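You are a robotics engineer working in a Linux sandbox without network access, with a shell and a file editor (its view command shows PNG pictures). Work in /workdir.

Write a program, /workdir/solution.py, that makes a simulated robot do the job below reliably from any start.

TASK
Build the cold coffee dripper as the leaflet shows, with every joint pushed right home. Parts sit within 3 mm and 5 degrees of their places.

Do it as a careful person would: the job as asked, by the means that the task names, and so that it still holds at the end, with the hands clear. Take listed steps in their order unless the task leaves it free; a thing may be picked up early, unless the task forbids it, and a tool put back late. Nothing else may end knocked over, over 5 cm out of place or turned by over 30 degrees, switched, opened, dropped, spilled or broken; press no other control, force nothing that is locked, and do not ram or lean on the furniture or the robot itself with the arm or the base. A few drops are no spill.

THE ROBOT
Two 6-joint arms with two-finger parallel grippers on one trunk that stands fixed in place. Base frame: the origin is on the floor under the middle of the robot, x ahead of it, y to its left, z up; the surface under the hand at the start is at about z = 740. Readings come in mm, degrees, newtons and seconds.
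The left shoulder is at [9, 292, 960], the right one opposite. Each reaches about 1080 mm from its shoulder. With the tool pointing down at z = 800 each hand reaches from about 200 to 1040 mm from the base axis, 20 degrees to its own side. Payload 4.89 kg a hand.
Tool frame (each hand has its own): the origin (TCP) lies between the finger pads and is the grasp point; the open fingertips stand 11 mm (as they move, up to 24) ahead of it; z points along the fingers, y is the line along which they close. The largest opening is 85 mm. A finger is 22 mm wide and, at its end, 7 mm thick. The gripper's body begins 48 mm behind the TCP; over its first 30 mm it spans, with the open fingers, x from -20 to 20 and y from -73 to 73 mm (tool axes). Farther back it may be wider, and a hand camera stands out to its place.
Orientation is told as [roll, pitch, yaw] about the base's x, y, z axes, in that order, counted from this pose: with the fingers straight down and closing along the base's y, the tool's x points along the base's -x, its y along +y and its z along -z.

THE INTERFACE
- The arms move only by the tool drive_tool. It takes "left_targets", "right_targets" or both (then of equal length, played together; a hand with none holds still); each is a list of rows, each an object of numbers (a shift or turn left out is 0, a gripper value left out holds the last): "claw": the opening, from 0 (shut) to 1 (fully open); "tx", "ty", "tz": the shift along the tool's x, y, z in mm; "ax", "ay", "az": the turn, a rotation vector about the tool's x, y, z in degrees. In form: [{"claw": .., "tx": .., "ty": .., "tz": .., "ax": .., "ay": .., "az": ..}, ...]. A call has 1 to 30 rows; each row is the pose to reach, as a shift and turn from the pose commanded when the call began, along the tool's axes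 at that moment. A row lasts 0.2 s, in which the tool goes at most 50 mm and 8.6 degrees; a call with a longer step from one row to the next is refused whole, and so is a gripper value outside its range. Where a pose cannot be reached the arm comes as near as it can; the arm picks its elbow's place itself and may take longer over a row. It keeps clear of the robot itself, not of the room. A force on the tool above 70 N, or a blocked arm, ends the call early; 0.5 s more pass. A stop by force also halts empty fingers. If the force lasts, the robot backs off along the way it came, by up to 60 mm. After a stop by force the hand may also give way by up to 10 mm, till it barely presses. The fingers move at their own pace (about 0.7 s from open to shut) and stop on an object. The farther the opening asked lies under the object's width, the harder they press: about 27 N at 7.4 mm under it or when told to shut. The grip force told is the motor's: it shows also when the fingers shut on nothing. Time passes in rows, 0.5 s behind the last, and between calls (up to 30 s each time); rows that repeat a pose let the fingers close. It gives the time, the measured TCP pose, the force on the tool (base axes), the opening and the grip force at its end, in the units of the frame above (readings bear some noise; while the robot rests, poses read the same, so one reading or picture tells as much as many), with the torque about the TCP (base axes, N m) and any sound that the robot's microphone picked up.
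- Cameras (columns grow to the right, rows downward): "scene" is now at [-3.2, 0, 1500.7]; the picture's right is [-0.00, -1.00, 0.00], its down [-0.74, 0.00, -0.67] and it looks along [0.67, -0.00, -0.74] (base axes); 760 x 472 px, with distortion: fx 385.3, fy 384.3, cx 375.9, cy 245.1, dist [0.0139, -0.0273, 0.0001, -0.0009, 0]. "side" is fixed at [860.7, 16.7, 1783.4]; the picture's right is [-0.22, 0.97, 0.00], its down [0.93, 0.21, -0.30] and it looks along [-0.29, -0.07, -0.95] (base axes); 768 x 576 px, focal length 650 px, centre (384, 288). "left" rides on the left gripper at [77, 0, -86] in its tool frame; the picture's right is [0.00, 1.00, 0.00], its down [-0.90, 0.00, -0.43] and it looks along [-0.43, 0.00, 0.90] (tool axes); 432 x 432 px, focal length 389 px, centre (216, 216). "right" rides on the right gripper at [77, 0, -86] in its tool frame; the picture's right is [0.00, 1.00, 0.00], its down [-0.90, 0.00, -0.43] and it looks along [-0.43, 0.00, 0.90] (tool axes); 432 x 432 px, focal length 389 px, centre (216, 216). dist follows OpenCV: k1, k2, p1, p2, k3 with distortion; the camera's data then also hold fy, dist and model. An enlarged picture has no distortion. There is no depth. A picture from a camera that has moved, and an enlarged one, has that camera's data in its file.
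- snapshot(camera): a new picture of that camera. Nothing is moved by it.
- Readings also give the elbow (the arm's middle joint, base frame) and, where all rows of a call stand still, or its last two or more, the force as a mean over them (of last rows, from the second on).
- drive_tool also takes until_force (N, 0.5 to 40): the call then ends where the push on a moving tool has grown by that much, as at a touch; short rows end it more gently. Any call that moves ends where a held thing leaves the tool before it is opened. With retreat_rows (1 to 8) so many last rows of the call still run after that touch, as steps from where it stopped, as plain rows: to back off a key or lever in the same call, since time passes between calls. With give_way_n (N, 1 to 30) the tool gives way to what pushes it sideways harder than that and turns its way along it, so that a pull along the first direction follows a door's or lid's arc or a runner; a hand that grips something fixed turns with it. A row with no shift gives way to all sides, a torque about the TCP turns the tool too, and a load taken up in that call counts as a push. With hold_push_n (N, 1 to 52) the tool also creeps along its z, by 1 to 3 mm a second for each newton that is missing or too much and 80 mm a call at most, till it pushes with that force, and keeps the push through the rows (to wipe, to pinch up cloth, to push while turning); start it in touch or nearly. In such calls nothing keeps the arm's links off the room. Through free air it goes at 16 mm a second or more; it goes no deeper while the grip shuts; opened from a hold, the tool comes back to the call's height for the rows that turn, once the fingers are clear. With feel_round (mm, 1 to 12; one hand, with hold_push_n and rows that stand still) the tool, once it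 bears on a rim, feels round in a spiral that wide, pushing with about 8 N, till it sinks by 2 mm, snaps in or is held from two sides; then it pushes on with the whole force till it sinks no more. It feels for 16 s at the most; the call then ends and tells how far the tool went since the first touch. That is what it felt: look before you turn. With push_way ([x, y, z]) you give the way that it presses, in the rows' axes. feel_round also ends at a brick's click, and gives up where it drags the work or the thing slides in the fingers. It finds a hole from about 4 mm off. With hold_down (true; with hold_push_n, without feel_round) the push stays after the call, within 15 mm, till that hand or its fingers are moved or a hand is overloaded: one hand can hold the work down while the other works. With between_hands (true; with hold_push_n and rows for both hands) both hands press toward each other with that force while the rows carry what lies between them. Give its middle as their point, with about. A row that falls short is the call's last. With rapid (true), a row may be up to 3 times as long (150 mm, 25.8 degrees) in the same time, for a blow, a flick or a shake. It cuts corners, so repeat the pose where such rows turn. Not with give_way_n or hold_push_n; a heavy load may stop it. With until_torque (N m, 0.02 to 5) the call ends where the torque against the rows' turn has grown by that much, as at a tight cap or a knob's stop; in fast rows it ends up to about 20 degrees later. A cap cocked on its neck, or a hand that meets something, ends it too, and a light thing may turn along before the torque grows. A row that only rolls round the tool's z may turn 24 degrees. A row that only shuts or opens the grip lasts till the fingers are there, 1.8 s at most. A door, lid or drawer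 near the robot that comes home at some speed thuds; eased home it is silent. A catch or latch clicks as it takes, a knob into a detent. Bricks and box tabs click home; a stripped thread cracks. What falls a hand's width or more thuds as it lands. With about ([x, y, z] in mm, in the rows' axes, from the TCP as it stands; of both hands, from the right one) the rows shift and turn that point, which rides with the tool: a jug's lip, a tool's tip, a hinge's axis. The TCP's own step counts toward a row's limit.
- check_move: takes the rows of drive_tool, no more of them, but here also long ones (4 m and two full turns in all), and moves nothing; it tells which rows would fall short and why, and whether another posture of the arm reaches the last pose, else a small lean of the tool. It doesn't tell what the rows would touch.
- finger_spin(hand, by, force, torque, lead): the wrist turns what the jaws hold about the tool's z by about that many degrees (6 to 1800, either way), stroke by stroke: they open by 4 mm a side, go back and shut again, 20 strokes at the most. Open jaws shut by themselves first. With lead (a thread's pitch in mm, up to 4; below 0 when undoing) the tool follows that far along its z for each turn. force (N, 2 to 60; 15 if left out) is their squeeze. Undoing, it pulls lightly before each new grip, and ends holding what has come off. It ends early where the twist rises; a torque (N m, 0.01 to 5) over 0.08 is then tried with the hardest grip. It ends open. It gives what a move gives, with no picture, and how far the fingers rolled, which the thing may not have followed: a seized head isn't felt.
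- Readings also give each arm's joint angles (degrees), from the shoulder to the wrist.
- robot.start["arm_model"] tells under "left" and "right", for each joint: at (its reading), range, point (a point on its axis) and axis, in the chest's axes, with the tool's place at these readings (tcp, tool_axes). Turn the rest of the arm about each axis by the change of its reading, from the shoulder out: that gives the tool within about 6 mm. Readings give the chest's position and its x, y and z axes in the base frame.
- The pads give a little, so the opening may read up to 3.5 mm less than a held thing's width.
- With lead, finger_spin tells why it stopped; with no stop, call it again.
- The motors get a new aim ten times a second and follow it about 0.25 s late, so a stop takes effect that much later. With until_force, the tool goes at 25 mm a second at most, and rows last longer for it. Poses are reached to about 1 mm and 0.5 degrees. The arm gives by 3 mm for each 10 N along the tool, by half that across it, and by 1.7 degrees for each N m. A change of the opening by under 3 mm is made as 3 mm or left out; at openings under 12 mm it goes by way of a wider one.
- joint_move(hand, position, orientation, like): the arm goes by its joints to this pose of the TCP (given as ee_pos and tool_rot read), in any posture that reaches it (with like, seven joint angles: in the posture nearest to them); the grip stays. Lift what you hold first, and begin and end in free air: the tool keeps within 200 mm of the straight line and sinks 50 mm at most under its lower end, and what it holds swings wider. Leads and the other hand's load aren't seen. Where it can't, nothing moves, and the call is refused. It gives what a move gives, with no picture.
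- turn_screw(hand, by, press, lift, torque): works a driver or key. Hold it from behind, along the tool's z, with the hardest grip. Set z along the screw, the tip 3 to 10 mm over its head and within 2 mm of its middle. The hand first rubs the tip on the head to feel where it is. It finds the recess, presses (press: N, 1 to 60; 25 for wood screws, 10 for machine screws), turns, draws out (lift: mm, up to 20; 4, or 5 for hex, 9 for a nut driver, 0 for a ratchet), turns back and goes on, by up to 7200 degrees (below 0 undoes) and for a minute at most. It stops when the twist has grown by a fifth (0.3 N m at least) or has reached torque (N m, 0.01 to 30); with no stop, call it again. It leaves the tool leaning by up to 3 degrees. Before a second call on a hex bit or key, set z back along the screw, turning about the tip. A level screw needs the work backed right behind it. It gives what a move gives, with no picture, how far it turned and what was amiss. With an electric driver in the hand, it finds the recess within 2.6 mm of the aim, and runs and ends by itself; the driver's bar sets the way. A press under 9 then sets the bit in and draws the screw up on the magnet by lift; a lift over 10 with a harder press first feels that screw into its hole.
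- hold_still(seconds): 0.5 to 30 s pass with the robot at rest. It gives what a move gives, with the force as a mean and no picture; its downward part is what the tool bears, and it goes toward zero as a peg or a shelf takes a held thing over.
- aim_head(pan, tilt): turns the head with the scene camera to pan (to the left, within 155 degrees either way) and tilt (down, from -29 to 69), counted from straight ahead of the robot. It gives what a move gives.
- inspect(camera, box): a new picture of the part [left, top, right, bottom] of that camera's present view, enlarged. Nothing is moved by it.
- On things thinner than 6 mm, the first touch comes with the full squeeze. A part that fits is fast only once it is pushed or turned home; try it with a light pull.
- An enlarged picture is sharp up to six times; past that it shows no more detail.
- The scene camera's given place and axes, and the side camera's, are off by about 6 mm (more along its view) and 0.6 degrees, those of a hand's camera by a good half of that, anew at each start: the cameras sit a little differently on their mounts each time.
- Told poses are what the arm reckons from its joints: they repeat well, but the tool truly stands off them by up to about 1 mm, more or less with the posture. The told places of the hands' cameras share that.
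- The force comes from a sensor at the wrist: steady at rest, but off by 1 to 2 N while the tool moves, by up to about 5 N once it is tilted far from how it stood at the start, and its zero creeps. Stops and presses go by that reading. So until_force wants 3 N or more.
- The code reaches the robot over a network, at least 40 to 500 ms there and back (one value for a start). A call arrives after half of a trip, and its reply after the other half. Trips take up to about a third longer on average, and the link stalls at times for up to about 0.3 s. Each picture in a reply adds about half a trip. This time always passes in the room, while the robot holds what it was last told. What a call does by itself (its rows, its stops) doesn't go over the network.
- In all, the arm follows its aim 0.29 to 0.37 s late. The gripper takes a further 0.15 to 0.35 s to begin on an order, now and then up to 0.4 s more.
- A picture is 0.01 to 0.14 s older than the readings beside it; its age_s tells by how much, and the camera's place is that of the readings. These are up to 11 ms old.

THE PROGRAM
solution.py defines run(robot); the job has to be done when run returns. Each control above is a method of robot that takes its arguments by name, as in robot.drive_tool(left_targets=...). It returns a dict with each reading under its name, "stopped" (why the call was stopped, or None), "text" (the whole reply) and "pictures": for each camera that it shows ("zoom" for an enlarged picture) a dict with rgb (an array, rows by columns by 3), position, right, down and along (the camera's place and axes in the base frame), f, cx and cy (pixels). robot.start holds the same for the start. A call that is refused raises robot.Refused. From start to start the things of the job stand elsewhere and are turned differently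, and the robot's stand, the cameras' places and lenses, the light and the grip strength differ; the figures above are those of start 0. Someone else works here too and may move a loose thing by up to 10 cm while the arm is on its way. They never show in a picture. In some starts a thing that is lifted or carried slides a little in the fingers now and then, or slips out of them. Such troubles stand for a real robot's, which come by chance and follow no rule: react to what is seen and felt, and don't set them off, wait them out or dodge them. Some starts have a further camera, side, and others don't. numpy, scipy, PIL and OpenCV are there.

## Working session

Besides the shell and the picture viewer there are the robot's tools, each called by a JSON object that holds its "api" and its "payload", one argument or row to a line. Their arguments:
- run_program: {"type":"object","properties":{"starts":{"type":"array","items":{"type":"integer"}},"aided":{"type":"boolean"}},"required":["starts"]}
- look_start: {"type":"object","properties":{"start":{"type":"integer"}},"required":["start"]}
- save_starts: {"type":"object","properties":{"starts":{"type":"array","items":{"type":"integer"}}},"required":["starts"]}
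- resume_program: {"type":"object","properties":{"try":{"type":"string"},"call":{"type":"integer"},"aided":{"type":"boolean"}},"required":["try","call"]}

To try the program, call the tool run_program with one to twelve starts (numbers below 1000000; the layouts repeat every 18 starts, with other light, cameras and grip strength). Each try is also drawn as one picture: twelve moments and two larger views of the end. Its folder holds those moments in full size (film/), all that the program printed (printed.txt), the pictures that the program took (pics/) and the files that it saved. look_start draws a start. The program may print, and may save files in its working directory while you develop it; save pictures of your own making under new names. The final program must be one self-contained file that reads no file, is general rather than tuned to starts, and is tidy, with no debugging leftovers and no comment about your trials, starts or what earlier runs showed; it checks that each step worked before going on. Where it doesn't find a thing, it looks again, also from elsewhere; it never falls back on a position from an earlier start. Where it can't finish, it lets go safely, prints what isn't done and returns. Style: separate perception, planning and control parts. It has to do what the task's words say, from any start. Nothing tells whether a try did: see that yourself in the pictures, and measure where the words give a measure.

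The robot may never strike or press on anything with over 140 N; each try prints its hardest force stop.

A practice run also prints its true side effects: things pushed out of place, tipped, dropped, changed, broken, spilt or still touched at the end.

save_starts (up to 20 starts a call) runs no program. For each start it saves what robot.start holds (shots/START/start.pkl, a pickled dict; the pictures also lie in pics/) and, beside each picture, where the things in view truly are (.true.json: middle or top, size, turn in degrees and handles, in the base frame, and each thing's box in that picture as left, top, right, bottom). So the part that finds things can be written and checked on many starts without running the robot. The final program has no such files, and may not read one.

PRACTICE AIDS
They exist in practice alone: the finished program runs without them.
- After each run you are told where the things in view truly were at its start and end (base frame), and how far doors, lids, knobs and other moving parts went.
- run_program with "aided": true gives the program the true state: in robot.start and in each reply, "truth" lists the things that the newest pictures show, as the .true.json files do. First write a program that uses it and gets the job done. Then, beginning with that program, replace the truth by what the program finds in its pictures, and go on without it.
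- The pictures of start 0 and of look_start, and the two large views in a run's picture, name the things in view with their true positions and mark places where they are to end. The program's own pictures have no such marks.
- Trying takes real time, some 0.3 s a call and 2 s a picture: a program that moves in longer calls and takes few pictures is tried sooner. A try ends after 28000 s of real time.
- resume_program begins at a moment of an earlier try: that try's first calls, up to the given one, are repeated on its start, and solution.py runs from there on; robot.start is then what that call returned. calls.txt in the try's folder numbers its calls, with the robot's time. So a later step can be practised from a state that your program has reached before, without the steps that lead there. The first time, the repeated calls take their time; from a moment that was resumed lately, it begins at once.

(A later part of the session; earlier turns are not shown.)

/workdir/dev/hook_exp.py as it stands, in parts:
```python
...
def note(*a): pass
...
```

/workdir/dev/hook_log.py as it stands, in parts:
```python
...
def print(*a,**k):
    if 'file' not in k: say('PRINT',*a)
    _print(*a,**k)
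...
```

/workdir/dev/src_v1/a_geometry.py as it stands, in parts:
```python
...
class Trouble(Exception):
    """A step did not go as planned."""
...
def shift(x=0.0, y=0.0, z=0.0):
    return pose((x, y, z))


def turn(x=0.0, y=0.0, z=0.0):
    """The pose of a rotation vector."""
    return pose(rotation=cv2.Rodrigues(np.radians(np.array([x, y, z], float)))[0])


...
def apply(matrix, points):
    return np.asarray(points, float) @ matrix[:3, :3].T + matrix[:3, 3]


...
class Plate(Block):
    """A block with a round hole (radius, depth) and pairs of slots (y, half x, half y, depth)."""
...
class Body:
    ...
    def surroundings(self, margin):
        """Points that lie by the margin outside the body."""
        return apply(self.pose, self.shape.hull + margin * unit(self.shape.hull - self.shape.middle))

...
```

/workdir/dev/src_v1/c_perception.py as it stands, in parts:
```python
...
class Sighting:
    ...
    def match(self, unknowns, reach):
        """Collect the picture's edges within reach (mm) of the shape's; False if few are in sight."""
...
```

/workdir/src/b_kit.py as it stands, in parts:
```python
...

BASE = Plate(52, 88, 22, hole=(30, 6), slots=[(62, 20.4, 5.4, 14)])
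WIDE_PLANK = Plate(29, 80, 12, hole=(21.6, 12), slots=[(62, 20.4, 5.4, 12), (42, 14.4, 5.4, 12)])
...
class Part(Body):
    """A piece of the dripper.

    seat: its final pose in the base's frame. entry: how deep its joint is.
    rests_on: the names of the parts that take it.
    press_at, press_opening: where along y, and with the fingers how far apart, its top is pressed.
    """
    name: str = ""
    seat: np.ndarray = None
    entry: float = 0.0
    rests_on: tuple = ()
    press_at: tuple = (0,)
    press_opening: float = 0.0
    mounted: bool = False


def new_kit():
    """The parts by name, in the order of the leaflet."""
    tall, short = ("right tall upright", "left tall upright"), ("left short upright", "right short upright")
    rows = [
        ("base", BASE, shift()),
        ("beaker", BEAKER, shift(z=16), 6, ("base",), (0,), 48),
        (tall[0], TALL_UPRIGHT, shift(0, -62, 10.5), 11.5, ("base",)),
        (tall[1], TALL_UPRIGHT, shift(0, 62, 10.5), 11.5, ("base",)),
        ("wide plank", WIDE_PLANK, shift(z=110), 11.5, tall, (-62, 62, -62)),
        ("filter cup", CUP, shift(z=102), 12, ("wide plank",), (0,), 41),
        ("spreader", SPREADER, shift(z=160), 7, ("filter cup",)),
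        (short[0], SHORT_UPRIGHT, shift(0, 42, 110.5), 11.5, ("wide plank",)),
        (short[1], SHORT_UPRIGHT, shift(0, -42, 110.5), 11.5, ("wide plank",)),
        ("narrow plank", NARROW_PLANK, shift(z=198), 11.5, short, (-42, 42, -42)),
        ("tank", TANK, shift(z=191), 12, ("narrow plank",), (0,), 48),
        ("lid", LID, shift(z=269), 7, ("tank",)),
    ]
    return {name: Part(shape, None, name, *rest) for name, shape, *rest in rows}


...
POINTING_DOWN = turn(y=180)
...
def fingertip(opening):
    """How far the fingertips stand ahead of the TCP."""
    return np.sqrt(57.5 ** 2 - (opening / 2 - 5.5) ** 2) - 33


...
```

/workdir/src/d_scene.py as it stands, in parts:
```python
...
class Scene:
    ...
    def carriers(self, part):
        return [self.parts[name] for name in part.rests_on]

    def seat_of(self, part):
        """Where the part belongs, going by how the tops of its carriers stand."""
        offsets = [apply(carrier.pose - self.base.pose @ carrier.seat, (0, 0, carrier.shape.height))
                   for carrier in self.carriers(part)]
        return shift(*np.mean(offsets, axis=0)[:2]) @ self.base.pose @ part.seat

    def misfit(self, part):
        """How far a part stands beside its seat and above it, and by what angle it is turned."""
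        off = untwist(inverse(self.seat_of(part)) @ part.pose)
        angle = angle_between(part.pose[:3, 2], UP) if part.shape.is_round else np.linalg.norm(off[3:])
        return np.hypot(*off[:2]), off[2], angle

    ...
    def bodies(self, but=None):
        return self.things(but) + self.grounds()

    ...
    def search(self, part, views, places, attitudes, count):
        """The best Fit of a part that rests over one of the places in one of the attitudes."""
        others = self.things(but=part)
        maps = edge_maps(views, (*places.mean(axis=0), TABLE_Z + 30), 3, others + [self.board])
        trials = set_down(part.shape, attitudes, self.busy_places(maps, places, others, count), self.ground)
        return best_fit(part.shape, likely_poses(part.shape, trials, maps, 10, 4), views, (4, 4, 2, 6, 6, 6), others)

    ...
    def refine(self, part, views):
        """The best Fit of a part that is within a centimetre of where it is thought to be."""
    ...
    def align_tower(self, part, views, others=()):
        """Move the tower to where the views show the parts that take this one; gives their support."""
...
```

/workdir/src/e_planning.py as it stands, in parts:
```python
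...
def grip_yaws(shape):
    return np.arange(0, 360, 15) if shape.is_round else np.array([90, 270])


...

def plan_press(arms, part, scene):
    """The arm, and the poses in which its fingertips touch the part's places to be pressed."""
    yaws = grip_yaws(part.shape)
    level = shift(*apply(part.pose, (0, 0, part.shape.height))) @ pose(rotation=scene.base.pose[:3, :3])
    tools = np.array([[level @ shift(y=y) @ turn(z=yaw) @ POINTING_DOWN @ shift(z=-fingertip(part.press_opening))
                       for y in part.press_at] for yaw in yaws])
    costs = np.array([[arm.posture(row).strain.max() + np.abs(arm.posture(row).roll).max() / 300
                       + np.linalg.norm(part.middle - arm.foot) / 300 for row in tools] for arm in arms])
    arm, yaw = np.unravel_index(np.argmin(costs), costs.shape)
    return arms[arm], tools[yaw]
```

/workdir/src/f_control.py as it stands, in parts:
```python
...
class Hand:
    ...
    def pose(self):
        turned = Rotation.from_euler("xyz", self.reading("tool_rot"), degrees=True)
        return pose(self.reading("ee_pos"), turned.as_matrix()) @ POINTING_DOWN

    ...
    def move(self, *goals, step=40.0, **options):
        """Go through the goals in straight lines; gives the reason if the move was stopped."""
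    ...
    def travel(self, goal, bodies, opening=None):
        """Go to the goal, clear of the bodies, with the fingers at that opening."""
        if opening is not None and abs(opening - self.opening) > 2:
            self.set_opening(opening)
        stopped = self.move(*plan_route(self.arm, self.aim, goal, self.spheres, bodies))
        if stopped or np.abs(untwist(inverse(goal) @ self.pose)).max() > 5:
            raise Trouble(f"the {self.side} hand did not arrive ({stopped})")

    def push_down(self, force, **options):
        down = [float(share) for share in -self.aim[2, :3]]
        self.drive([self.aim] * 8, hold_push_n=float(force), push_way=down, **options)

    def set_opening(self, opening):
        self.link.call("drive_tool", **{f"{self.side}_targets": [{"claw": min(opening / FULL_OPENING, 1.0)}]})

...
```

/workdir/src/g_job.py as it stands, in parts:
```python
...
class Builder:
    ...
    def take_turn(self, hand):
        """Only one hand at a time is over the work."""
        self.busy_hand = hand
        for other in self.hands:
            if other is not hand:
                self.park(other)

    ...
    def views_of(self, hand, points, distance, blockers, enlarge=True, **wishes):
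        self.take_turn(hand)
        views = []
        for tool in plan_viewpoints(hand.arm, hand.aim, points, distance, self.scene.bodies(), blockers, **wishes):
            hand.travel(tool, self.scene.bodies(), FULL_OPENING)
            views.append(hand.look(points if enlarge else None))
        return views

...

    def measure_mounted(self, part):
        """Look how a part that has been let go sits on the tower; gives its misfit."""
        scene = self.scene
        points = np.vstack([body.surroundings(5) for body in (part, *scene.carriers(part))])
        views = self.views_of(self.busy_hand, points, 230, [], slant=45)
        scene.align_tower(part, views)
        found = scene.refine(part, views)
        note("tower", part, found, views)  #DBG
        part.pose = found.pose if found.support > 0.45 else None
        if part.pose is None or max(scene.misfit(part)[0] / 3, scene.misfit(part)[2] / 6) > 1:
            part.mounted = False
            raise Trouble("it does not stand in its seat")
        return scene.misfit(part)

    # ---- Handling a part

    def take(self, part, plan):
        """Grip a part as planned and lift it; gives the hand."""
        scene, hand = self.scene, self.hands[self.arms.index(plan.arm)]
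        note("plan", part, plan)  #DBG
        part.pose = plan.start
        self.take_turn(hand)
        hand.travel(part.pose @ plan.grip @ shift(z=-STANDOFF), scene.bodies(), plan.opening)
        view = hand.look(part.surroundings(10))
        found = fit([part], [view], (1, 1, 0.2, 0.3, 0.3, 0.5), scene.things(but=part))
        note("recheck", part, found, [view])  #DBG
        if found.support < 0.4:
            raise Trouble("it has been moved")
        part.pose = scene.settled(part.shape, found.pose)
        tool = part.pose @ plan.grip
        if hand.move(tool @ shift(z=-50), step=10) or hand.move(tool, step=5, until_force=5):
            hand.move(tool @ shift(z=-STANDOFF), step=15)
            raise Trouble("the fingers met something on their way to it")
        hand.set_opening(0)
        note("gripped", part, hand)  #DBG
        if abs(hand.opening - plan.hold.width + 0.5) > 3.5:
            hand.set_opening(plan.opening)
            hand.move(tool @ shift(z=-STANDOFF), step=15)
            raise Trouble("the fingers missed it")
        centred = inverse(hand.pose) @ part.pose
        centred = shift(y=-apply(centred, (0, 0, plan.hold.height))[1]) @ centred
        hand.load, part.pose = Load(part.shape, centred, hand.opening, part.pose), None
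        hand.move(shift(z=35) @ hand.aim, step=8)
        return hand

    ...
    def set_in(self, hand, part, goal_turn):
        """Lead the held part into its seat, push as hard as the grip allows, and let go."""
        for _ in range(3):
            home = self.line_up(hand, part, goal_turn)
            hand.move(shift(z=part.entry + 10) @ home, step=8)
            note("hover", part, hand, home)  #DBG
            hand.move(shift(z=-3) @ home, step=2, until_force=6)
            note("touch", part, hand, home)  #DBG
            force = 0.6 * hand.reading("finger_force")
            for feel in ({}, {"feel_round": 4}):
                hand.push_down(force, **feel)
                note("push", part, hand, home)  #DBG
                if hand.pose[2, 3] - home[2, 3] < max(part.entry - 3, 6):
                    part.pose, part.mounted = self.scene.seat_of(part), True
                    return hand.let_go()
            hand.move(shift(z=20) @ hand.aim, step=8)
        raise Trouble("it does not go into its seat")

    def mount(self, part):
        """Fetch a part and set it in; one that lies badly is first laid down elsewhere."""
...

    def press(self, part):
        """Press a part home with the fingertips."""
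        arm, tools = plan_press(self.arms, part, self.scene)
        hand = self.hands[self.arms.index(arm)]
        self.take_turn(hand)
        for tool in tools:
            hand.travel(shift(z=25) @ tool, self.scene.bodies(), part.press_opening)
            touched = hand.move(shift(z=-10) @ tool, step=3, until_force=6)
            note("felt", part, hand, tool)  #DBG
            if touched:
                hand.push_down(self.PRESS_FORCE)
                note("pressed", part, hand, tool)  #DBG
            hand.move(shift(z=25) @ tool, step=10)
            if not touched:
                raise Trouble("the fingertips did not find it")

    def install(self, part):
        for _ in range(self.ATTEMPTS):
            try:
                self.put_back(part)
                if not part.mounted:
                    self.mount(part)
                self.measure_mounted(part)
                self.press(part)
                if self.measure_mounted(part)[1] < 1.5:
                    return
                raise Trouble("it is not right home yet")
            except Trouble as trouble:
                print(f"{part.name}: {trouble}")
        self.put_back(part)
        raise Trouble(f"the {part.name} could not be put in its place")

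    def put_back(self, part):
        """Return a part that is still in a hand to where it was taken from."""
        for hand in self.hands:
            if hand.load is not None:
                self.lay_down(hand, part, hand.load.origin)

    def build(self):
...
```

```bash
cd /workdir && cat > dev/ed.py <<'EOF'
def sub(path,a,b,count=1):
    path='/workdir/'+path; s=open(path).read(); assert a in s,(path,a); open(path,'w').write(s.replace(a,b,count))
def between(path,a,b,new):
    path='/workdir/'+path; s=open(path).read(); i=s.index(a); j=len(s) if b is None else s.index(b,i); open(path,'w').write(s[:i]+new+s[j:])
EOF
python3 - <<'EOF'
exec(open('/workdir/dev/ed.py').read())
p='src/b_kit.py'
sub(p,"BASE = Plate(52, 88, 22,","BASE = Plate(52, 88, 21.5,")
sub(p,"    press_at, press_opening: where along y, and with the fingers how far apart, its top is pressed.\n",
"""    press_at: where along y the shut fingers press on its top, in turn.
    mouth: how deep they go into a vessel before their knuckles bear on its rim.
""")
sub(p,"    press_opening: float = 0.0\n","    mouth: float = 0.0\n")
sub(p,'("base",), (0,), 48)','("base",), (0,), 45)'); sub(p,'("narrow plank",), (0,), 48)','("narrow plank",), (0,), 45)')
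p='src/e_planning.py'
between(p,'def plan_press',None,'''def plan_press(arms, part, base, preferred):
    """The arm, and the poses in which its shut fingers bear on the part's places to be pressed."""
    top = pose(apply(part.pose, (0, 0, part.shape.height - part.mouth)), base.pose[:3, :3])
    tools = np.array([[top @ shift(y=y) @ turn(z=yaw) @ POINTING_DOWN @ shift(z=-fingertip(0)) for y in part.press_at]
                      for yaw in grip_yaws(part.shape)])
    costs = [[2 * posture.strain.max() + np.abs(posture.roll).max() / 300 + (arm is not preferred)
              for posture in map(arm.posture, tools)] for arm in arms]
    arm, yaw = np.unravel_index(np.argmin(costs), np.shape(costs))
    return arms[arm], tools[yaw]
''')
p='src/d_scene.py'
sub(p,"shift(*np.mean(offsets, axis=0)[:2])","shift(*np.mean(offsets, axis=0))")
p='src/f_control.py'
sub(p,'''    def set_opening(self''','''    def lift(self, height, step=10.0):
        """Rise by that height; after a push the arm first has to unbend."""
        goal = shift(z=height) @ self.pose
        for _ in range(3):
            if self.pose[2, 3] < goal[2, 3] - 4:
                self.move(goal, step=step)

    def set_opening(self''')
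p='src/g_job.py'
between(p,'    def measure_mounted','    # ---- Handling','''    def check_seat(self, part):
        """Look whether a part that has been let go stands in its seat; gives how far it is from home."""
        scene = self.scene
        points = np.vstack([body.surroundings(5) for body in (part, *scene.carriers(part))])
        for slant in (45, 25):
            views = self.views_of(self.busy_hand, points, 230, [], slant=slant)
            scene.align_tower(part, views)
            found = scene.refine(part, views)
            note("tower", part, found, views)  #DBG
            if found.support > 0.5:
                part.pose = found.pose
                beside, above, angle = scene.misfit(part)
                if beside < 3 and angle < 6:
                    return above
        part.pose, part.mounted = found.pose if found.support > 0.5 else None, False
        raise Trouble("it does not stand in its seat")

''')
sub(p,"        hand.move(shift(z=35) @ hand.aim, step=8)\n","        hand.lift(35, step=8)\n")
sub(p,"            hand.move(shift(z=20) @ hand.aim, step=8)\n","            hand.lift(20)\n")
between(p,'    def press(self','    def put_back','''    def press(self, part):
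        """Press a part down with the shut fingers."""
        arm, tools = plan_press(self.arms, part, self.scene.base, self.busy_hand.arm)
        hand = self.hands[self.arms.index(arm)]
        self.take_turn(hand)
        for tool in tools:
            hand.travel(shift(z=part.mouth + 25) @ tool, self.scene.bodies(), 0)
            early = hand.move(shift(z=10) @ tool, step=5, until_force=6)
            touched = not early and hand.move(shift(z=-12) @ tool, step=3, until_force=6)
            note("felt", part, hand, tool)  #DBG
            if touched:
                hand.push_down(self.PRESS_FORCE)
                note("pressed", part, hand, tool)  #DBG
            hand.lift(part.mouth + 30)
            if not touched:
                raise Trouble("the fingers did not find its top where it was seen")

    def press_home(self, part):
        self.check_seat(part)
        for tolerance in (1.2, 1.8, 2.6):
            self.press(part)
            if self.check_seat(part) < tolerance:
                return
        raise Trouble("it does not go right home")

    def install(self, part):
        for _ in range(self.ATTEMPTS):
            try:
                self.put_back(part)
                if not part.mounted:
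                    self.mount(part)
                return self.press_home(part)
            except Trouble as trouble:
                print(f"{part.name}: {trouble}")
        self.put_back(part)
        raise Trouble(f"the {part.name} could not be put in its place")

''')
EOF
python3 dev/build.py log; cat > dev/sum.py <<'EOF'
"""sum.py RUN : condensed log"""
import sys,glob,re
for d in sorted(glob.glob(f'/workdir/runs/{sys.argv[1]}_start*'),key=lambda d:int(d.split('start')[1])):
    try: L=open(d+'/log.txt').read().splitlines()
    except FileNotFoundError: print(d,'no log'); continue
    print('==',d.split('/')[-1],L[-1][:30])
    first=True;npress={}
    for l in L:
        w=l.split(); k=w[2] if len(w)>2 else ''
        num=lambda pat,i=1: (lambda m: float(m.group(i)) if m else None)(re.search(pat,l))
        show=k in('PRINT','slip','SOUND') and 'is built' not in l or not re.match(r' *\d',l)
        if k=='survey': show=not first; first=False
        if k=='find': show=(num(r' (\d\.\d\d) ') or 0)<0.62
        if k in('measure','recheck','tower','align','calibrate'): show=(num(r' (\d\.\d\d)( |$)') or 0)<0.65
        if k=='held': v=[float(x) for x in re.findall(r'-?\d+\.\d*',l.split('slid')[1])]; show=max(map(abs,v))>1.5 or num(r'sup (\S+)')<0.65
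        if k=='plan': show=num(r'cost (\S+)')>6 or abs(num(r'lean (\S+)'))>15
        if k=='push': z=float(re.findall(r'-?\d+\.\d*',l.split('off')[1])[2]); show=z>6.2 or z<-2
        if k=='pressed': 
            n=l.split('pressed ')[1].split(' off')[0]; npress[n]=npress.get(n,0)+1; show=npress[n]==(4 if 'plank' in n else 2)
        if show: print(l[:int(sys.argv[2]) if len(sys.argv)>2 else 150])
EOF
```

```text
(no output)
```

{"api": "run_program", "payload": {
  "starts": [1,2,4,7,9,12,13,16],
  "aided": true
}}

```text
start 1: the program ran to its end; ended at 1086 s after 527 calls; force stops 0; side effects: none; picture: runs/012_start1/film.png
truly, at the start (base frame, mm): dripper base middle [543.0, 97.0, 761.0], turned -89.0 degrees; coffee beaker middle [441.0, 155.0, 786.0], turned 18.0 degrees; tall upright middle [511.0, 346.0, 807.0], turned -89.0 degrees; tall upright middle [510.0, 416.0, 807.0], turned -89.0 degrees; wide plank middle [637.0, 283.0, 756.0], turned 146.0 degrees; short upright middle [516.0, -154.0, 801.0], turned -89.0 degrees; short upright middle [516.0, -224.0, 801.0], turned -89.0 degrees; narrow plank middle [640.0, -55.0, 756.0], turned 179.0 degrees; filter cup middle [693.0, 439.0, 775.0], turned 154.0 degrees; drip spreader middle [636.0, -224.0, 762.0], turned -108.0 degrees; drip tank middle [707.0, -147.0, 792.0], turned -96.0 degrees; drip tank lid middle [408.0, -113.0, 762.0], turned -82.0 degrees; coffee dripper parts board middle [573.0, 97.0, 756.0], turned -89.0 degrees; coffee dripper leaflet middle [892.0, 166.0, 873.0], turned -94.0 degrees
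truly, at the end (base frame, mm): dripper base middle [544.0, 97.0, 761.0], turned -89.0 degrees; coffee beaker middle [544.0, 96.0, 802.0], turned 21.0 degrees; tall upright middle [545.0, 35.0, 816.0], turned -89.0 degrees; tall upright middle [543.0, 159.0, 816.0], turned -89.0 degrees; wide plank middle [544.0, 97.0, 866.0], turned 91.0 degrees; short upright middle [544.0, 139.0, 910.0], turned -89.0 degrees; short upright middle [545.0, 55.0, 910.0], turned -90.0 degrees; narrow plank middle [545.0, 98.0, 954.0], turned -89.0 degrees; filter cup middle [544.0, 97.0, 883.0], turned 34.0 degrees; drip spreader middle [545.0, 97.0, 921.0], turned -85.0 degrees; drip tank middle [545.0, 98.0, 983.0], turned -78.0 degrees; drip tank lid middle [545.0, 98.0, 1032.0], turned -81.0 degrees
left tall upright: it slipped in the fingers
left tall upright: it slipped in the fingers
left tall upright: it slipped in the fingers
left tall upright: it slipped in the fingers
left tall upright: it slipped in the fingers
left tall upright: it slipped in the fingers
left tall upright: it slipped in the fingers
left tall upright: it slipped in the fingers
left tall upright: it slipped in the fingers
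The dripper is built.

start 2: the program ran to its end; ended at 1027 s after 478 calls; force stops 0; side effects: none; picture: runs/012_start2/film.png
truly, at the start (base frame, mm): dripper base middle [543.0, -60.0, 761.0], turned -89.0 degrees; coffee beaker middle [394.0, 142.0, 783.0], turned 124.0 degrees; tall upright middle [508.0, 190.0, 807.0], turned -89.0 degrees; tall upright middle [506.0, 260.0, 807.0], turned -89.0 degrees; wide plank middle [717.0, 70.0, 756.0], turned 99.0 degrees; short upright middle [518.0, -310.0, 801.0], turned -89.0 degrees; short upright middle [520.0, -380.0, 801.0], turned -89.0 degrees; narrow plank middle [692.0, -125.0, 756.0], turned -75.0 degrees; filter cup middle [527.0, 327.0, 782.0], turned -115.0 degrees; drip spreader middle [724.0, -306.0, 762.0], turned 88.0 degrees; drip tank middle [604.0, -268.0, 792.0], turned 145.0 degrees; drip tank lid middle [405.0, -225.0, 760.0], turned -16.0 degrees; coffee dripper parts board middle [573.0, -59.0, 756.0], turned -89.0 degrees; coffee dripper leaflet middle [903.0, -6.0, 873.0], turned -81.0 degrees
truly, at the end (base frame, mm): dripper base middle [544.0, -60.0, 761.0], turned -89.0 degrees; coffee beaker middle [544.0, -60.0, 802.0], turned 96.0 degrees; tall upright middle [545.0, -122.0, 816.0], turned -89.0 degrees; tall upright middle [543.0, 2.0, 816.0], turned -89.0 degrees; wide plank middle [544.0, -60.0, 866.0], turned 91.0 degrees; short upright middle [544.0, -18.0, 910.0], turned -88.0 degrees; short upright middle [546.0, -102.0, 910.0], turned -89.0 degrees; narrow plank middle [545.0, -60.0, 954.0], turned -89.0 degrees; filter cup middle [544.0, -60.0, 883.0], turned -156.0 degrees; drip spreader middle [545.0, -60.0, 921.0], turned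 114.0 degrees; drip tank middle [545.0, -60.0, 983.0], turned 163.0 degrees; drip tank lid middle [545.0, -60.0, 1032.0], turned -1.0 degrees
The dripper is built.

start 4: the program ran to its end; ended at 1069 s after 496 calls; force stops 0; side effects: none; picture: runs/012_start4/film.png
truly, at the start (base frame, mm): dripper base middle [541.0, 49.0, 761.0], turned -88.0 degrees; coffee beaker middle [432.0, 44.0, 786.0], turned 4.0 degrees; tall upright middle [502.0, 298.0, 807.0], turned -88.0 degrees; tall upright middle [499.0, 368.0, 807.0], turned -88.0 degrees; wide plank middle [475.0, 230.0, 756.0], turned 168.0 degrees; short upright middle [519.0, -202.0, 801.0], turned -88.0 degrees; short upright middle [522.0, -272.0, 801.0], turned -88.0 degrees; narrow plank middle [690.0, -38.0, 756.0], turned 167.0 degrees; filter cup middle [741.0, 311.0, 769.0], turned 87.0 degrees; drip spreader middle [446.0, -251.0, 762.0], turned -46.0 degrees; drip tank middle [557.0, -152.0, 778.0], turned 73.0 degrees; drip tank lid middle [674.0, -294.0, 763.0], turned -1.0 degrees; coffee dripper parts board middle [571.0, 50.0, 756.0], turned -88.0 degrees; coffee dripper leaflet middle [909.0, 35.0, 873.0], turned -91.0 degrees
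truly, at the end (base frame, mm): dripper base middle [541.0, 49.0, 761.0], turned -88.0 degrees; coffee beaker middle [542.0, 49.0, 802.0], turned 11.0 degrees; tall upright middle [544.0, -12.0, 816.0], turned -88.0 degrees; tall upright middle [539.0, 111.0, 816.0], turned -88.0 degrees; wide plank middle [542.0, 50.0, 866.0], turned 92.0 degrees; short upright middle [540.0, 92.0, 910.0], turned -88.0 degrees; short upright middle [543.0, 8.0, 910.0], turned -89.0 degrees; narrow plank middle [542.0, 50.0, 954.0], turned 92.0 degrees; filter cup middle [542.0, 50.0, 883.0], turned 94.0 degrees; drip spreader middle [542.0, 50.0, 921.0], turned -14.0 degrees; drip tank middle [542.0, 50.0, 983.0], turned -25.0 degrees; drip tank lid middle [542.0, 50.0, 1032.0], turned 38.0 degrees
tank: the fingers did not find its top where it was seen
The dripper is built.

start 7: the program ran to its end; ended at 1157 s after 476 calls; force stops 0; side effects: none; picture: runs/012_start7/film.png
truly, at the start (base frame, mm): dripper base middle [585.0, -43.0, 761.0], turned -90.0 degrees; coffee beaker middle [584.0, 136.0, 786.0], turned -139.0 degrees; tall upright middle [553.0, 207.0, 807.0], turned -90.0 degrees; tall upright middle [553.0, 277.0, 807.0], turned -90.0 degrees; wide plank middle [718.0, 8.0, 756.0], turned -109.0 degrees; short upright middle [557.0, -293.0, 801.0], turned -90.0 degrees; short upright middle [558.0, -363.0, 801.0], turned -90.0 degrees; narrow plank middle [736.0, -165.0, 756.0], turned -21.0 degrees; filter cup middle [535.0, 416.0, 765.0], turned -177.0 degrees; drip spreader middle [743.0, -377.0, 762.0], turned 104.0 degrees; drip tank middle [743.0, -295.0, 792.0], turned 1.0 degrees; drip tank lid middle [558.0, -216.0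, 763.0], turned -48.0 degrees; coffee dripper parts board middle [615.0, -42.0, 756.0], turned -90.0 degrees
truly, at the end (base frame, mm): dripper base middle [586.0, -43.0, 761.0], turned -90.0 degrees; coffee beaker middle [587.0, -43.0, 802.0], turned -157.0 degrees; tall upright middle [587.0, -104.0, 816.0], turned -89.0 degrees; tall upright middle [586.0, 20.0, 816.0], turned -89.0 degrees; wide plank middle [587.0, -42.0, 866.0], turned -89.0 degrees; short upright middle [586.0, 0.0, 910.0], turned -89.0 degrees; short upright middle [587.0, -84.0, 910.0], turned -90.0 degrees; narrow plank middle [587.0, -42.0, 954.0], turned -89.0 degrees; filter cup middle [587.0, -42.0, 883.0], turned 146.0 degrees; drip spreader middle [587.0, -42.0, 921.0], turned 138.0 degrees; drip tank middle [587.0, -42.0, 983.0], turned 19.0 degrees; drip tank lid middle [587.0, -42.0, 1032.0], turned -32.0 degrees
The dripper is built.

start 9: the program ran to its end; ended at 1064 s after 478 calls; force stops 0; side effects: none; picture: runs/012_start9/film.png
truly, at the start (base frame, mm): dripper base middle [640.0, 64.0, 761.0], turned -88.0 degrees; coffee beaker middle [543.0, 246.0, 786.0], turned 79.0 degrees; tall upright middle [601.0, 313.0, 807.0], turned -88.0 degrees; tall upright middle [599.0, 383.0, 807.0], turned -88.0 degrees; wide plank middle [761.0, 169.0, 756.0], turned -88.0 degrees; short upright middle [618.0, -186.0, 801.0], turned -88.0 degrees; short upright middle [620.0, -256.0, 801.0], turned -88.0 degrees; narrow plank middle [506.0, -75.0, 754.0], turned -87.0 degrees; filter cup middle [708.0, 389.0, 782.0], turned 163.0 degrees; drip spreader middle [796.0, -174.0, 762.0], turned 59.0 degrees; drip tank middle [653.0, -123.0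, 778.0], turned -113.0 degrees; drip tank lid middle [789.0, 2.0, 763.0], turned -109.0 degrees; coffee dripper parts board middle [669.0, 65.0, 756.0], turned -88.0 degrees
truly, at the end (base frame, mm): dripper base middle [640.0, 64.0, 761.0], turned -88.0 degrees; coffee beaker middle [641.0, 64.0, 802.0], turned 60.0 degrees; tall upright middle [643.0, 3.0, 816.0], turned -88.0 degrees; tall upright middle [638.0, 127.0, 816.0], turned -88.0 degrees; wide plank middle [641.0, 65.0, 866.0], turned -88.0 degrees; short upright middle [639.0, 107.0, 910.0], turned -88.0 degrees; short upright middle [642.0, 23.0, 910.0], turned -88.0 degrees; narrow plank middle [641.0, 65.0, 954.0], turned -88.0 degrees; filter cup middle [641.0, 65.0, 883.0], turned 129.0 degrees; drip spreader middle [641.0, 65.0, 921.0], turned 80.0 degrees; drip tank middle [641.0, 65.0, 983.0], turned 171.0 degrees; drip tank lid middle [641.0, 65.0, 1032.0], turned -102.0 degrees
The dripper is built.

start 12: the program ran to its end; ended at 1158 s after 548 calls; force stops 0; side effects: none; picture: runs/012_start12/film.png
truly, at the start (base frame, mm): dripper base middle [600.0, -32.0, 761.0], turned -90.0 degrees; coffee beaker middle [453.0, 45.0, 782.0], turned -64.0 degrees; tall upright middle [570.0, 218.0, 807.0], turned -90.0 degrees; tall upright middle [571.0, 288.0, 807.0], turned -90.0 degrees; wide plank middle [747.0, 99.0, 756.0], turned -77.0 degrees; short upright middle [570.0, -282.0, 801.0], turned -90.0 degrees; short upright middle [570.0, -352.0, 801.0], turned -90.0 degrees; narrow plank middle [784.0, -420.0, 755.0], turned -107.0 degrees; filter cup middle [604.0, 414.0, 768.0], turned -173.0 degrees; drip spreader middle [647.0, -365.0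, 762.0], turned 28.0 degrees; drip tank middle [748.0, -246.0, 792.0], turned 154.0 degrees; drip tank lid middle [475.0, -71.0, 763.0], turned -143.0 degrees; coffee dripper parts board middle [630.0, -32.0, 756.0], turned -90.0 degrees; coffee dripper leaflet middle [943.0, 67.0, 873.0], turned -86.0 degrees
truly, at the end (base frame, mm): dripper base middle [601.0, -32.0, 761.0], turned -90.0 degrees; coffee beaker middle [601.0, -33.0, 802.0], turned -64.0 degrees; tall upright middle [601.0, -94.0, 816.0], turned -90.0 degrees; tall upright middle [601.0, 30.0, 816.0], turned -90.0 degrees; wide plank middle [602.0, -32.0, 866.0], turned -90.0 degrees; short upright middle [602.0, 10.0, 910.0], turned -90.0 degrees; short upright middle [602.0, -74.0, 910.0], turned -90.0 degrees; narrow plank middle [602.0, -32.0, 954.0], turned -90.0 degrees; filter cup middle [602.0, -32.0, 883.0], turned 116.0 degrees; drip spreader middle [602.0, -32.0, 921.0], turned 89.0 degrees; drip tank middle [602.0, -32.0, 983.0], turned -174.0 degrees; drip tank lid middle [602.0, -32.0, 1032.0], turned -140.0 degrees
spreader: it slipped in the fingers
spreader: it slipped in the fingers
The dripper is built.

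start 13: the program ran to its end; ended at 983 s after 476 calls; force stops 0; side effects: none; picture: runs/012_start13/film.png
truly, at the start (base frame, mm): dripper base middle [586.0, 53.0, 761.0], turned -88.0 degrees; coffee beaker middle [463.0, 39.0, 786.0], turned 48.0 degrees; tall upright middle [548.0, 301.0, 807.0], turned -88.0 degrees; tall upright middle [545.0, 371.0, 807.0], turned -88.0 degrees; wide plank middle [731.0, 166.0, 756.0], turned 109.0 degrees; short upright middle [565.0, -198.0, 801.0], turned -88.0 degrees; short upright middle [567.0, -268.0, 801.0], turned -88.0 degrees; narrow plank middle [763.0, -12.0, 756.0], turned 97.0 degrees; filter cup middle [692.0, 391.0, 782.0], turned 74.0 degrees; drip spreader middle [737.0, -262.0, 762.0], turned -115.0 degrees; drip tank middle [597.0, -144.0, 778.0], turned 70.0 degrees; drip tank lid middle [485.0, -74.0, 763.0], turned -138.0 degrees; coffee dripper parts board middle [616.0, 54.0, 756.0], turned -88.0 degrees; coffee dripper leaflet middle [928.0, 84.0, 873.0], turned -89.0 degrees
truly, at the end (base frame, mm): dripper base middle [587.0, 53.0, 761.0], turned -88.0 degrees; coffee beaker middle [587.0, 52.0, 802.0], turned 54.0 degrees; tall upright middle [589.0, -9.0, 816.0], turned -88.0 degrees; tall upright middle [585.0, 115.0, 816.0], turned -88.0 degrees; wide plank middle [587.0, 53.0, 866.0], turned 92.0 degrees; short upright middle [586.0, 95.0, 910.0], turned -88.0 degrees; short upright middle [589.0, 11.0, 910.0], turned -89.0 degrees; narrow plank middle [588.0, 53.0, 954.0], turned 92.0 degrees; filter cup middle [588.0, 53.0, 883.0], turned 38.0 degrees; drip spreader middle [588.0, 53.0, 921.0], turned -87.0 degrees; drip tank middle [588.0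, 53.0, 983.0], turned -4.0 degrees; drip tank lid middle [588.0, 53.0, 1032.0], turned -132.0 degrees
The dripper is built.

start 16: the program ran to its end; ended at 975 s after 475 calls; force stops 0; side effects: none; picture: runs/012_start16/film.png
truly, at the start (base frame, mm): dripper base middle [546.0, 14.0, 761.0], turned -89.0 degrees; coffee beaker middle [402.0, 98.0, 784.0], turned 37.0 degrees; tall upright middle [514.0, 264.0, 807.0], turned -89.0 degrees; tall upright middle [513.0, 334.0, 807.0], turned -89.0 degrees; wide plank middle [715.0, 141.0, 756.0], turned 94.0 degrees; short upright middle [518.0, -236.0, 801.0], turned -89.0 degrees; short upright middle [519.0, -306.0, 801.0], turned -89.0 degrees; narrow plank middle [656.0, -91.0, 756.0], turned -77.0 degrees; filter cup middle [451.0, 398.0, 782.0], turned 151.0 degrees; drip spreader middle [610.0, -259.0, 762.0], turned -16.0 degrees; drip tank middle [707.0, -234.0, 792.0], turned 92.0 degrees; drip tank lid middle [408.0, -126.0, 761.0], turned -93.0 degrees; coffee dripper parts board middle [576.0, 14.0, 756.0], turned -89.0 degrees; coffee dripper leaflet middle [891.0, 9.0, 873.0], turned -89.0 degrees
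truly, at the end (base frame, mm): dripper base middle [547.0, 14.0, 761.0], turned -89.0 degrees; coffee beaker middle [547.0, 14.0, 802.0], turned 34.0 degrees; tall upright middle [548.0, -48.0, 816.0], turned -90.0 degrees; tall upright middle [546.0, 76.0, 816.0], turned -90.0 degrees; wide plank middle [547.0, 14.0, 866.0], turned 90.0 degrees; short upright middle [547.0, 56.0, 910.0], turned -89.0 degrees; short upright middle [548.0, -28.0, 910.0], turned -90.0 degrees; narrow plank middle [548.0, 14.0, 954.0], turned -89.0 degrees; filter cup middle [547.0, 14.0, 883.0], turned 116.0 degrees; drip spreader middle [547.0, 14.0, 921.0], turned 0.0 degrees; drip tank middle [548.0, 14.0, 983.0], turned 123.0 degrees; drip tank lid middle [548.0, 14.0, 1032.0], turned -92.0 degrees
The dripper is built.
```

```bash
cd /workdir; python3 dev/sum.py 012 140 | cut -c1-140 | head -120
```

```text
== 012_start1 1085.8 c527 END cpu 113.072214
 236.9 c108 held right tall upright w 55.9 sup 0.91 slid [-0.3 -0.2  2.5 -0.1  0.3 -0. ]
 305.2 c142 slip at [511.1 417.3 880.7] w 40.0 F [0.5 0.1 0. ] from [510.2 417.3 751.1]
 305.2 c142 PRINT left tall upright: it slipped in the fingers
 309.3 c144 slip at [510.3 417.6 881.3] w 40.0 F [ 0.2  0.  -0.3] from [510.2 417.3 751.1]
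 309.3 c144 PRINT left tall upright: it slipped in the fingers
 313.4 c146 slip at [510.8 417.  880.7] w 40.0 F [ 0.2 -0.2  0.3] from [510.2 417.3 751.1]
 313.4 c146 PRINT left tall upright: it slipped in the fingers
 317.4 c148 slip at [509.9 417.4 880.6] w 40.0 F [0.1 0.1 0. ] from [510.2 417.3 751.1]
 317.4 c148 PRINT left tall upright: it slipped in the fingers
 321.6 c150 slip at [510.6 417.4 880.5] w 40.0 F [ 0.2 -0.1  0.1] from [510.2 417.3 751.1]
 321.6 c150 PRINT left tall upright: it slipped in the fingers
 325.6 c152 slip at [510.2 417.5 880.9] w 40.0 F [ 0.2 -0.1  0.3] from [510.2 417.3 751.1]
 325.6 c152 PRINT left tall upright: it slipped in the fingers
 329.8 c154 slip at [510.2 416.8 880.3] w 40.0 F [0.3 0.  0.6] from [510.2 417.3 751.1]
 329.8 c154 PRINT left tall upright: it slipped in the fingers
 333.9 c156 slip at [510.  416.7 880.7] w 40.0 F [ 0.4  0.6 -0.7] from [510.2 417.3 751.1]
 333.9 c156 PRINT left tall upright: it slipped in the fingers
 337.1 c158 slip at [511.  417.2 954.9] w 0.0 F [ 0.2  0.1 -0.3] from [510.2 417.3 751.1]
 337.1 c158 PRINT left tall upright: it slipped in the fingers
 365.8 c179 survey 
 365.8 c179 find usual_attitudes left tall upright 0.36 at [606.6 334.9 754.1] tilt 91.7 err [ 96.6 -82.1 -52.9] true tilt 0
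 425.7 c196 push left tall upright off [ 0.3  0.3 10.1] [-0.2 -0.  -0. ] F [-4.4  1.6 19.4] w 55.9 | 
 487.4 c229 held wide plank w 58.0 sup 0.95 slid [-0.3 -0.2  2.2  0.  -0.5 -0. ]
 560.7 c267 plan filter cup L cost 7.4 lean -30 tooltilt 60 open 78
 585.7 c278 held filter cup w 49.9 sup 0.80 slid [-2.3 -0.3  2.4 -0.2 -0.6  0.1]
== 012_start2 1027.2 c478 END cpu 70.1167249
 108.5 c59 find usual_attitudes beaker 0.39 at [393.5 144.3 786.4] tilt 4.8 err [-0.5  2.3  3.4] true tilt 20
 225.9 c96 tower beaker 0.62 off [ 0.6  0.5 -0.8  0.2  0.2] at [543.4 -59.  801.4] tilt 0.3 err [-0.6 -0.  -0.6] true tilt 0
== 012_start4 1068.6 c496 END cpu 155.348565
 451.6 c214 plan filter cup L cost 7.8 lean -90 tooltilt 8 open 78
 507.3 c231 plan filter cup R cost 7.6 lean -30 tooltilt 60 open 78
 535.0 c242 held filter cup w 50.8 sup 0.84 slid [-1.6 -0.2  1.7 -0.1  0.9  0.1]
 899.4 c420 plan tank R cost 7.9 lean 45 tooltilt 47 open 85
 957.5 c443 PRINT tank: the fingers did not find its top where it was seen
== 012_start7 1156.4 c476 END cpu 65.9121110
 130.0 c59 find usual_attitudes filter cup 0.41 at [843.  -51.9 772.2] tilt 1.5 err [ 308.  -467.9    7.2] true tilt 90
 543.2 c219 plan filter cup L cost 7.0 lean -30 tooltilt 62 open 78
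 571.4 c229 held filter cup w 50.7 sup 0.84 slid [-1.1 -0.1  1.8  0.  -1.  -0. ]
== 012_start9 1063.4 c478 END cpu 91.2387729
 112.2 c59 find usual_attitudes tank 0.36 at [ 621.8 -117.8  790.9] tilt 1.6 err [-31.2   5.2  12.9] true tilt 90
 890.4 c406 plan tank R cost 8.0 lean -30 tooltilt 61 open 85
== 012_start12 1157.8 c548 END cpu 92.5778456
 110.7 c59 find usual_attitudes filter cup 0.46 at [450.1  42.7 774.8] tilt 5.6 err [-153.9 -371.3    6.8] true tilt 66
 110.7 c59 find all_attitudes beaker 0.61 at [454.2  44.3 783.1] tilt 17.2 err [ 1.2 -0.7  1.1] true tilt 17
 217.6 c94 tower beaker 0.62 off [-0.3 -0.6 -0.8  0.   0.3] at [600.6 -33.  801.6] tilt 0.3 err [ 0.6  0.  -0.4] true tilt 0
 245.6 c107 held right tall upright w 56.0 sup 0.83 slid [-0.6  0.   5.5  0.1  0.5 -0. ]
 496.3 c229 held filter cup w 49.9 sup 0.86 slid [-1.9  0.   2.6 -0.1 -4.1  0. ]
 575.0 c266 SOUND ['heard: thud']
 577.2 c267 slip at [ 639.1 -308.5  954.3] w 0.0 F [ 0.  -0.4  0. ] from [ 647.6 -365.5  751.9]
 577.2 c267 PRINT spreader: it slipped in the fingers
 609.5 c288 survey 
 641.1 c301 SOUND ['heard: thud']
 643.4 c302 slip at [ 631.5 -284.6  956.1] w 0.0 F [-0.4 -0.2 -0.1] from [ 640.7 -358.5  752.1]
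 643.4 c302 PRINT spreader: it slipped in the fingers
 675.2 c323 survey 
== 012_start13  982.9 c476 END cpu 89.4124295
 104.3 c59 find usual_attitudes tank 0.45 at [ 558.9 -132.5  792.4] tilt 3.2 err [-38.1  11.5  14.4] true tilt 90
 104.3 c59 find all_attitudes tank 0.54 at [ 595.5 -144.   783. ] tilt 80.1 err [-1.5 -0.   5. ] true tilt 90
 837.4 c406 plan tank R cost 8.2 lean -45 tooltilt 47 open 85
== 012_start16  974.5 c475 END cpu 68.7888813
 107.2 c60 find usual_attitudes beaker 0.36 at [400.4  99.4 784.5] tilt 2.2 err [-1.6  1.4  0.5] true tilt 23
 468.2 c225 held filter cup w 50.1 sup 0.90 slid [-0.4 -0.   3.6 -0.1 -0.1  0. ]
```

```bash
cd /workdir && awk '$1>290 && $1<460' runs/012_start1/log.txt | grep -v -e 'find check' -e PRINT -e ' slip ' | cut -c1-260; echo; awk '$1>895 && $1<1010' runs/012_start4/log.txt | cut -c1-170; grep -h ' tower ' runs/012_start*/log.txt | python3 -c "
import sys,re,collections,numpy as np
D=collections.defaultdict(list)
for l in sys.stdin:
    m=re.search(r'tower (.*) (\d\.\d\d) off \[(.*?)\]',l); D[m[1]].append([float(m[2])]+[float(x) for x in m[3].split()][:5])
for n,v in D.items():
    v=np.array(v); print(n,len(v),'sup min %.2f'%v[:,0].min(),'lat max %.1f'%np.hypot(v[:,1],v[:,2]).max(),'tilt max %.1f'%np.hypot(v[:,4],v[:,5]).max(),'z',sorted(v[:,3].tolist()))
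"
```

```text
 293.9 c137 recheck left tall upright 0.84 at [510.3 417.2 806.6] tilt 0.2 err [ 0.3  1.2 -0.4] true tilt 0 moved [-0.1  0.3 -0. ]
 301.1 c140 gripped left tall upright 55.9 33.8 [-0.3  0.2  0.8]
 365.8 c179 survey 
 365.8 c179 find usual_attitudes left tall upright 0.36 at [606.6 334.9 754.1] tilt 91.7 err [ 96.6 -82.1 -52.9] true tilt 0
 365.8 c179 find all_attitudes left tall upright 0.90 at [510.2 417.2 807.2] tilt 0.2 err [0.2 0.2 0.2] true tilt 0
 403.2 c184 measure left tall upright 0.87 at [510.6 417.2 806.6] tilt 0.2 err [ 0.6  0.2 -0.4] true tilt 0 moved [ 0.1  0.  -0.6]
 403.2 c184 plan left tall upright L cost 2.5 lean 0 tooltilt 0 open 83
 406.8 c187 recheck left tall upright 0.81 at [510.4 417.5 806.6] tilt 0.2 err [ 0.4  0.5 -0.4] true tilt 0 moved [-0.1  0.3 -0. ]
 413.8 c190 gripped left tall upright 55.9 33.7 [0.  0.2 0.8]
 419.0 c193 slide slid 0.83 fast 0.82 [-0.  -0.2  0.2  0.   0.2 -0. ]
 419.0 c193 held left tall upright w 55.9 sup 0.82 slid [ 0.1 -0.2  0.   0.   0.1 -0. ]
 419.0 c193 align 0.92 [ 0.1 -0.3 -0.1] yaw -0.0
 420.9 c194 hover left tall upright off [ 0.4  0.1 21.7] [-0.2  0.1 -0.1] F [-0.1  0.4  0.4] w 55.9 | 
 423.3 c195 touch left tall upright off [ 0.4  0.4 10.3] [-0.2 -0.  -0.1] F [0.3 0.2 0.7] w 55.9 | 
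 425.7 c196 push left tall upright off [ 0.3  0.3 10.1] [-0.2 -0.  -0. ] F [-4.4  1.6 19.4] w 55.9 | 
 428.7 c197 push left tall upright off [-1.2  1.1  0.7] [ 0.7  0.4 -0.4] F [1.  0.3 1.6] w 55.9 | the left tool went since the first touch: [-1.6, 0.8, -9.6] stopped in row 8 (left hand): it sank and bears again, or is held from two sides; the commanded pose i
 430.1 c198 opened at [542.2 160.1 854.6] w 69.6 F [-0.1  0.5  0.6] from 
 440.1 c204 align 0.82 [-0.1  0.2 -0.4] yaw -0.1
 440.1 c204 tower left tall upright 0.91 off [ 0.2  0.3  0.8 -0.1 -0.8  1.1] at [542.9 159.3 815.7] tilt 0.8 err [ 0.9  0.3 -0.3] true tilt 1
 450.2 c208 felt left tall upright off [ 0.1 -0.2 -0.1] [-0.1 -0.2 -0.2] F [0.  0.  1.7] w 0.0 | 
 452.6 c209 pressed left tall upright off [ 0.8 -0.4 -0.9] [-0.6 -0.2  0.1] F [-7.4  1.3 47.5] w 0.0 | 

 899.4 c420 measure tank 0.80 at [ 558.4 -151.8  778. ] tilt 90.0 err [ 0.4  0.2 -0. ] true tilt 90 moved [ 1.9  0.1 -0.7]
 899.4 c420 plan tank R cost 7.9 lean 45 tooltilt 47 open 85
 905.1 c422 recheck tank 0.86 at [ 558.7 -152.   778.7] tilt 89.7 err [ 0.7 -0.   0.7] true tilt 90 moved [ 0.3 -0.2 -0.2]
 912.5 c425 gripped tank 57.6 29.5 [2.2 0.1 0.9]
 922.3 c429 slide slid 0.66 fast 0.66 [ 0.2 -0.2 -0.1 -0.1 -0.2 -0.2]
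 922.3 c429 held tank w 57.6 sup 0.66 slid [ 0.1 -0.2 -0.  -0.1 -0.1 -0.1]
 922.3 c429 align 0.85 [-0.1 -0.2 -0. ] yaw -0.1
 924.4 c430 hover tank off [-0.4  0.2 21.7] [-0.  -0.1 -0.2] F [-4.  -0.6  3. ] w 57.6 | 
 927.0 c431 touch tank off [0.2 0.2 9. ] [-0.2 -0.1 -0.2] F [-3.6 -0.9  4.8] w 57.6 | 
 929.4 c432 push tank off [ 0.5 -0.   6.2] [-0.2 -0.  -0.2] F [-5.2 -1.9 14.9] w 57.6 | 
 931.9 c433 opened at [ 547.    46.2 1021.9] w 72.0 F [-3.9 -1.   5. ] from 
 943.9 c439 align 0.94 [ 0.5  0.3 -0.2] yaw 0.0
 943.9 c439 tower tank 0.74 off [ 0.2  0.3 -4.2  0.  -0.4] at [542.8  50.3 978.8] tilt 0.4 err [  0.8  -0.7 -12.2] true tilt 1
 954.8 c442 felt tank off [ 0.   0.5 11.9] [ 0.   0.1 -0. ] F [-0.7  0.   1.5] w 0.0 | 
 957.5 c443 PRINT tank: the fingers did not find its top where it was seen
 965.8 c448 align 0.94 [ 0.1 -0.1  0.1] yaw -0.1
 965.8 c448 tower tank 0.74 off [ 0.   0.1 -4.1 -0.  -0.2] at [542.9  50.2 978.9] tilt 0.2 err [  0.9  -0.8 -11.1] true tilt 0
 977.0 c452 felt tank off [ 0.4  0.6 10.9] [-0.2  0.1 -0.2] F [-0.7  0.9  0.8] w 0.0 | 
 979.4 c453 pressed tank off [1.1 1.8 3.8] [-0.1 -0.6 -0.2] F [-3.5 -0.6 48.8] w 0.0 | 
 992.0 c460 align 0.98 [-0.2 -0.  -0.3] yaw 0.0
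 992.0 c460 tower tank 0.83 off [ 0.3  0.1 -0.3  0.2 -0.1] at [543.   50.  982.4] tilt 0.3 err [ 1.  -0.  -0.6] true tilt 0
1001.6 c464 measure lid 0.95 at [ 673.9 -294.7  763.7] tilt 0.2 err [-0.1 -0.7  0.7] true tilt 0 moved [ 0.8  0.1 -0.3]
1001.6 c464 plan lid R cost 3.5 lean 0 tooltilt 0 open 45
1006.0 c467 recheck lid 0.87 at [ 674.2 -295.   763.7] tilt 0.2 err [ 0.2 -1.   0.7] true tilt 0 moved [ 0.3 -0.3  0. ]
beaker 16 sup min 0.62 lat max 1.2 tilt max 1.7 z [-0.8, -0.8, -0.8, -0.8, -0.8, -0.7, -0.7, -0.7, -0.7, -0.6, -0.6, 0.1, 2.1, 2.5, 2.7, 3.0]
right tall upright 16 sup min 0.85 lat max 1.3 tilt max 0.5 z [-0.1, 0.0, 0.1, 0.1, 0.1, 0.2, 0.2, 0.2, 0.2, 0.3, 0.3, 0.3, 0.4, 0.5, 1.7, 2.8]
left tall upright 16 sup min 0.86 lat max 0.5 tilt max 1.0 z [0.1, 0.1, 0.2, 0.3, 0.3, 0.4, 0.4, 0.5, 0.6, 0.6, 0.6, 0.6, 0.6, 0.6, 0.8, 2.0]
wide plank 16 sup min 0.92 lat max 1.1 tilt max 0.4 z [-0.5, -0.5, -0.4, -0.4, -0.3, -0.3, -0.3, -0.2, -0.1, -0.1, -0.1, 0.0, 0.0, 0.0, -0.0, 0.1]
filter cup 16 sup min 0.82 lat max 0.6 tilt max 2.7 z [-0.8, -0.8, -0.7, -0.7, -0.7, -0.7, -0.7, -0.6, -0.6, -0.6, -0.6, -0.6, -0.6, -0.6, 1.6, 6.0]
spreader 16 sup min 0.93 lat max 0.5 tilt max 0.4 z [-0.1, -0.1, -0.1, -0.1, -0.1, -0.0, 0.0, 0.0, -0.0, 0.1, 0.1, 1.0, 1.6, 2.1, 2.7, 3.6]
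left short upright 16 sup min 0.84 lat max 1.4 tilt max 0.5 z [0.0, -0.0, 0.1, 0.1, 0.2, 0.2, 0.2, 0.2, 0.2, 0.2, 0.3, 0.3, 0.3, 0.3, 0.5, 1.0]
right short upright 16 sup min 0.86 lat max 0.6 tilt max 0.4 z [-0.1, 0.1, 0.2, 0.2, 0.2, 0.2, 0.3, 0.3, 0.3, 0.3, 0.5, 0.5, 0.5, 0.6, 1.6, 1.8]
narrow plank 16 sup min 0.90 lat max 0.7 tilt max 0.3 z [-0.5, -0.4, -0.3, -0.3, -0.3, -0.3, -0.3, -0.2, -0.1, -0.1, -0.1, -0.1, 0.1, 0.1, 0.1, 0.1]
tank 17 sup min 0.74 lat max 1.0 tilt max 0.8 z [-4.2, -4.1, -0.6, -0.6, -0.6, -0.6, -0.5, -0.4, -0.4, -0.4, -0.4, -0.4, -0.3, -0.3, 0.2, 1.6, 4.6]
lid 16 sup min 0.89 lat max 0.6 tilt max 3.9 z [0.6, 0.6, 0.7, 0.7, 0.7, 0.7, 0.7, 0.8, 0.8, 0.8, 0.8, 0.8, 0.8, 0.8, 0.9, 4.3]
```

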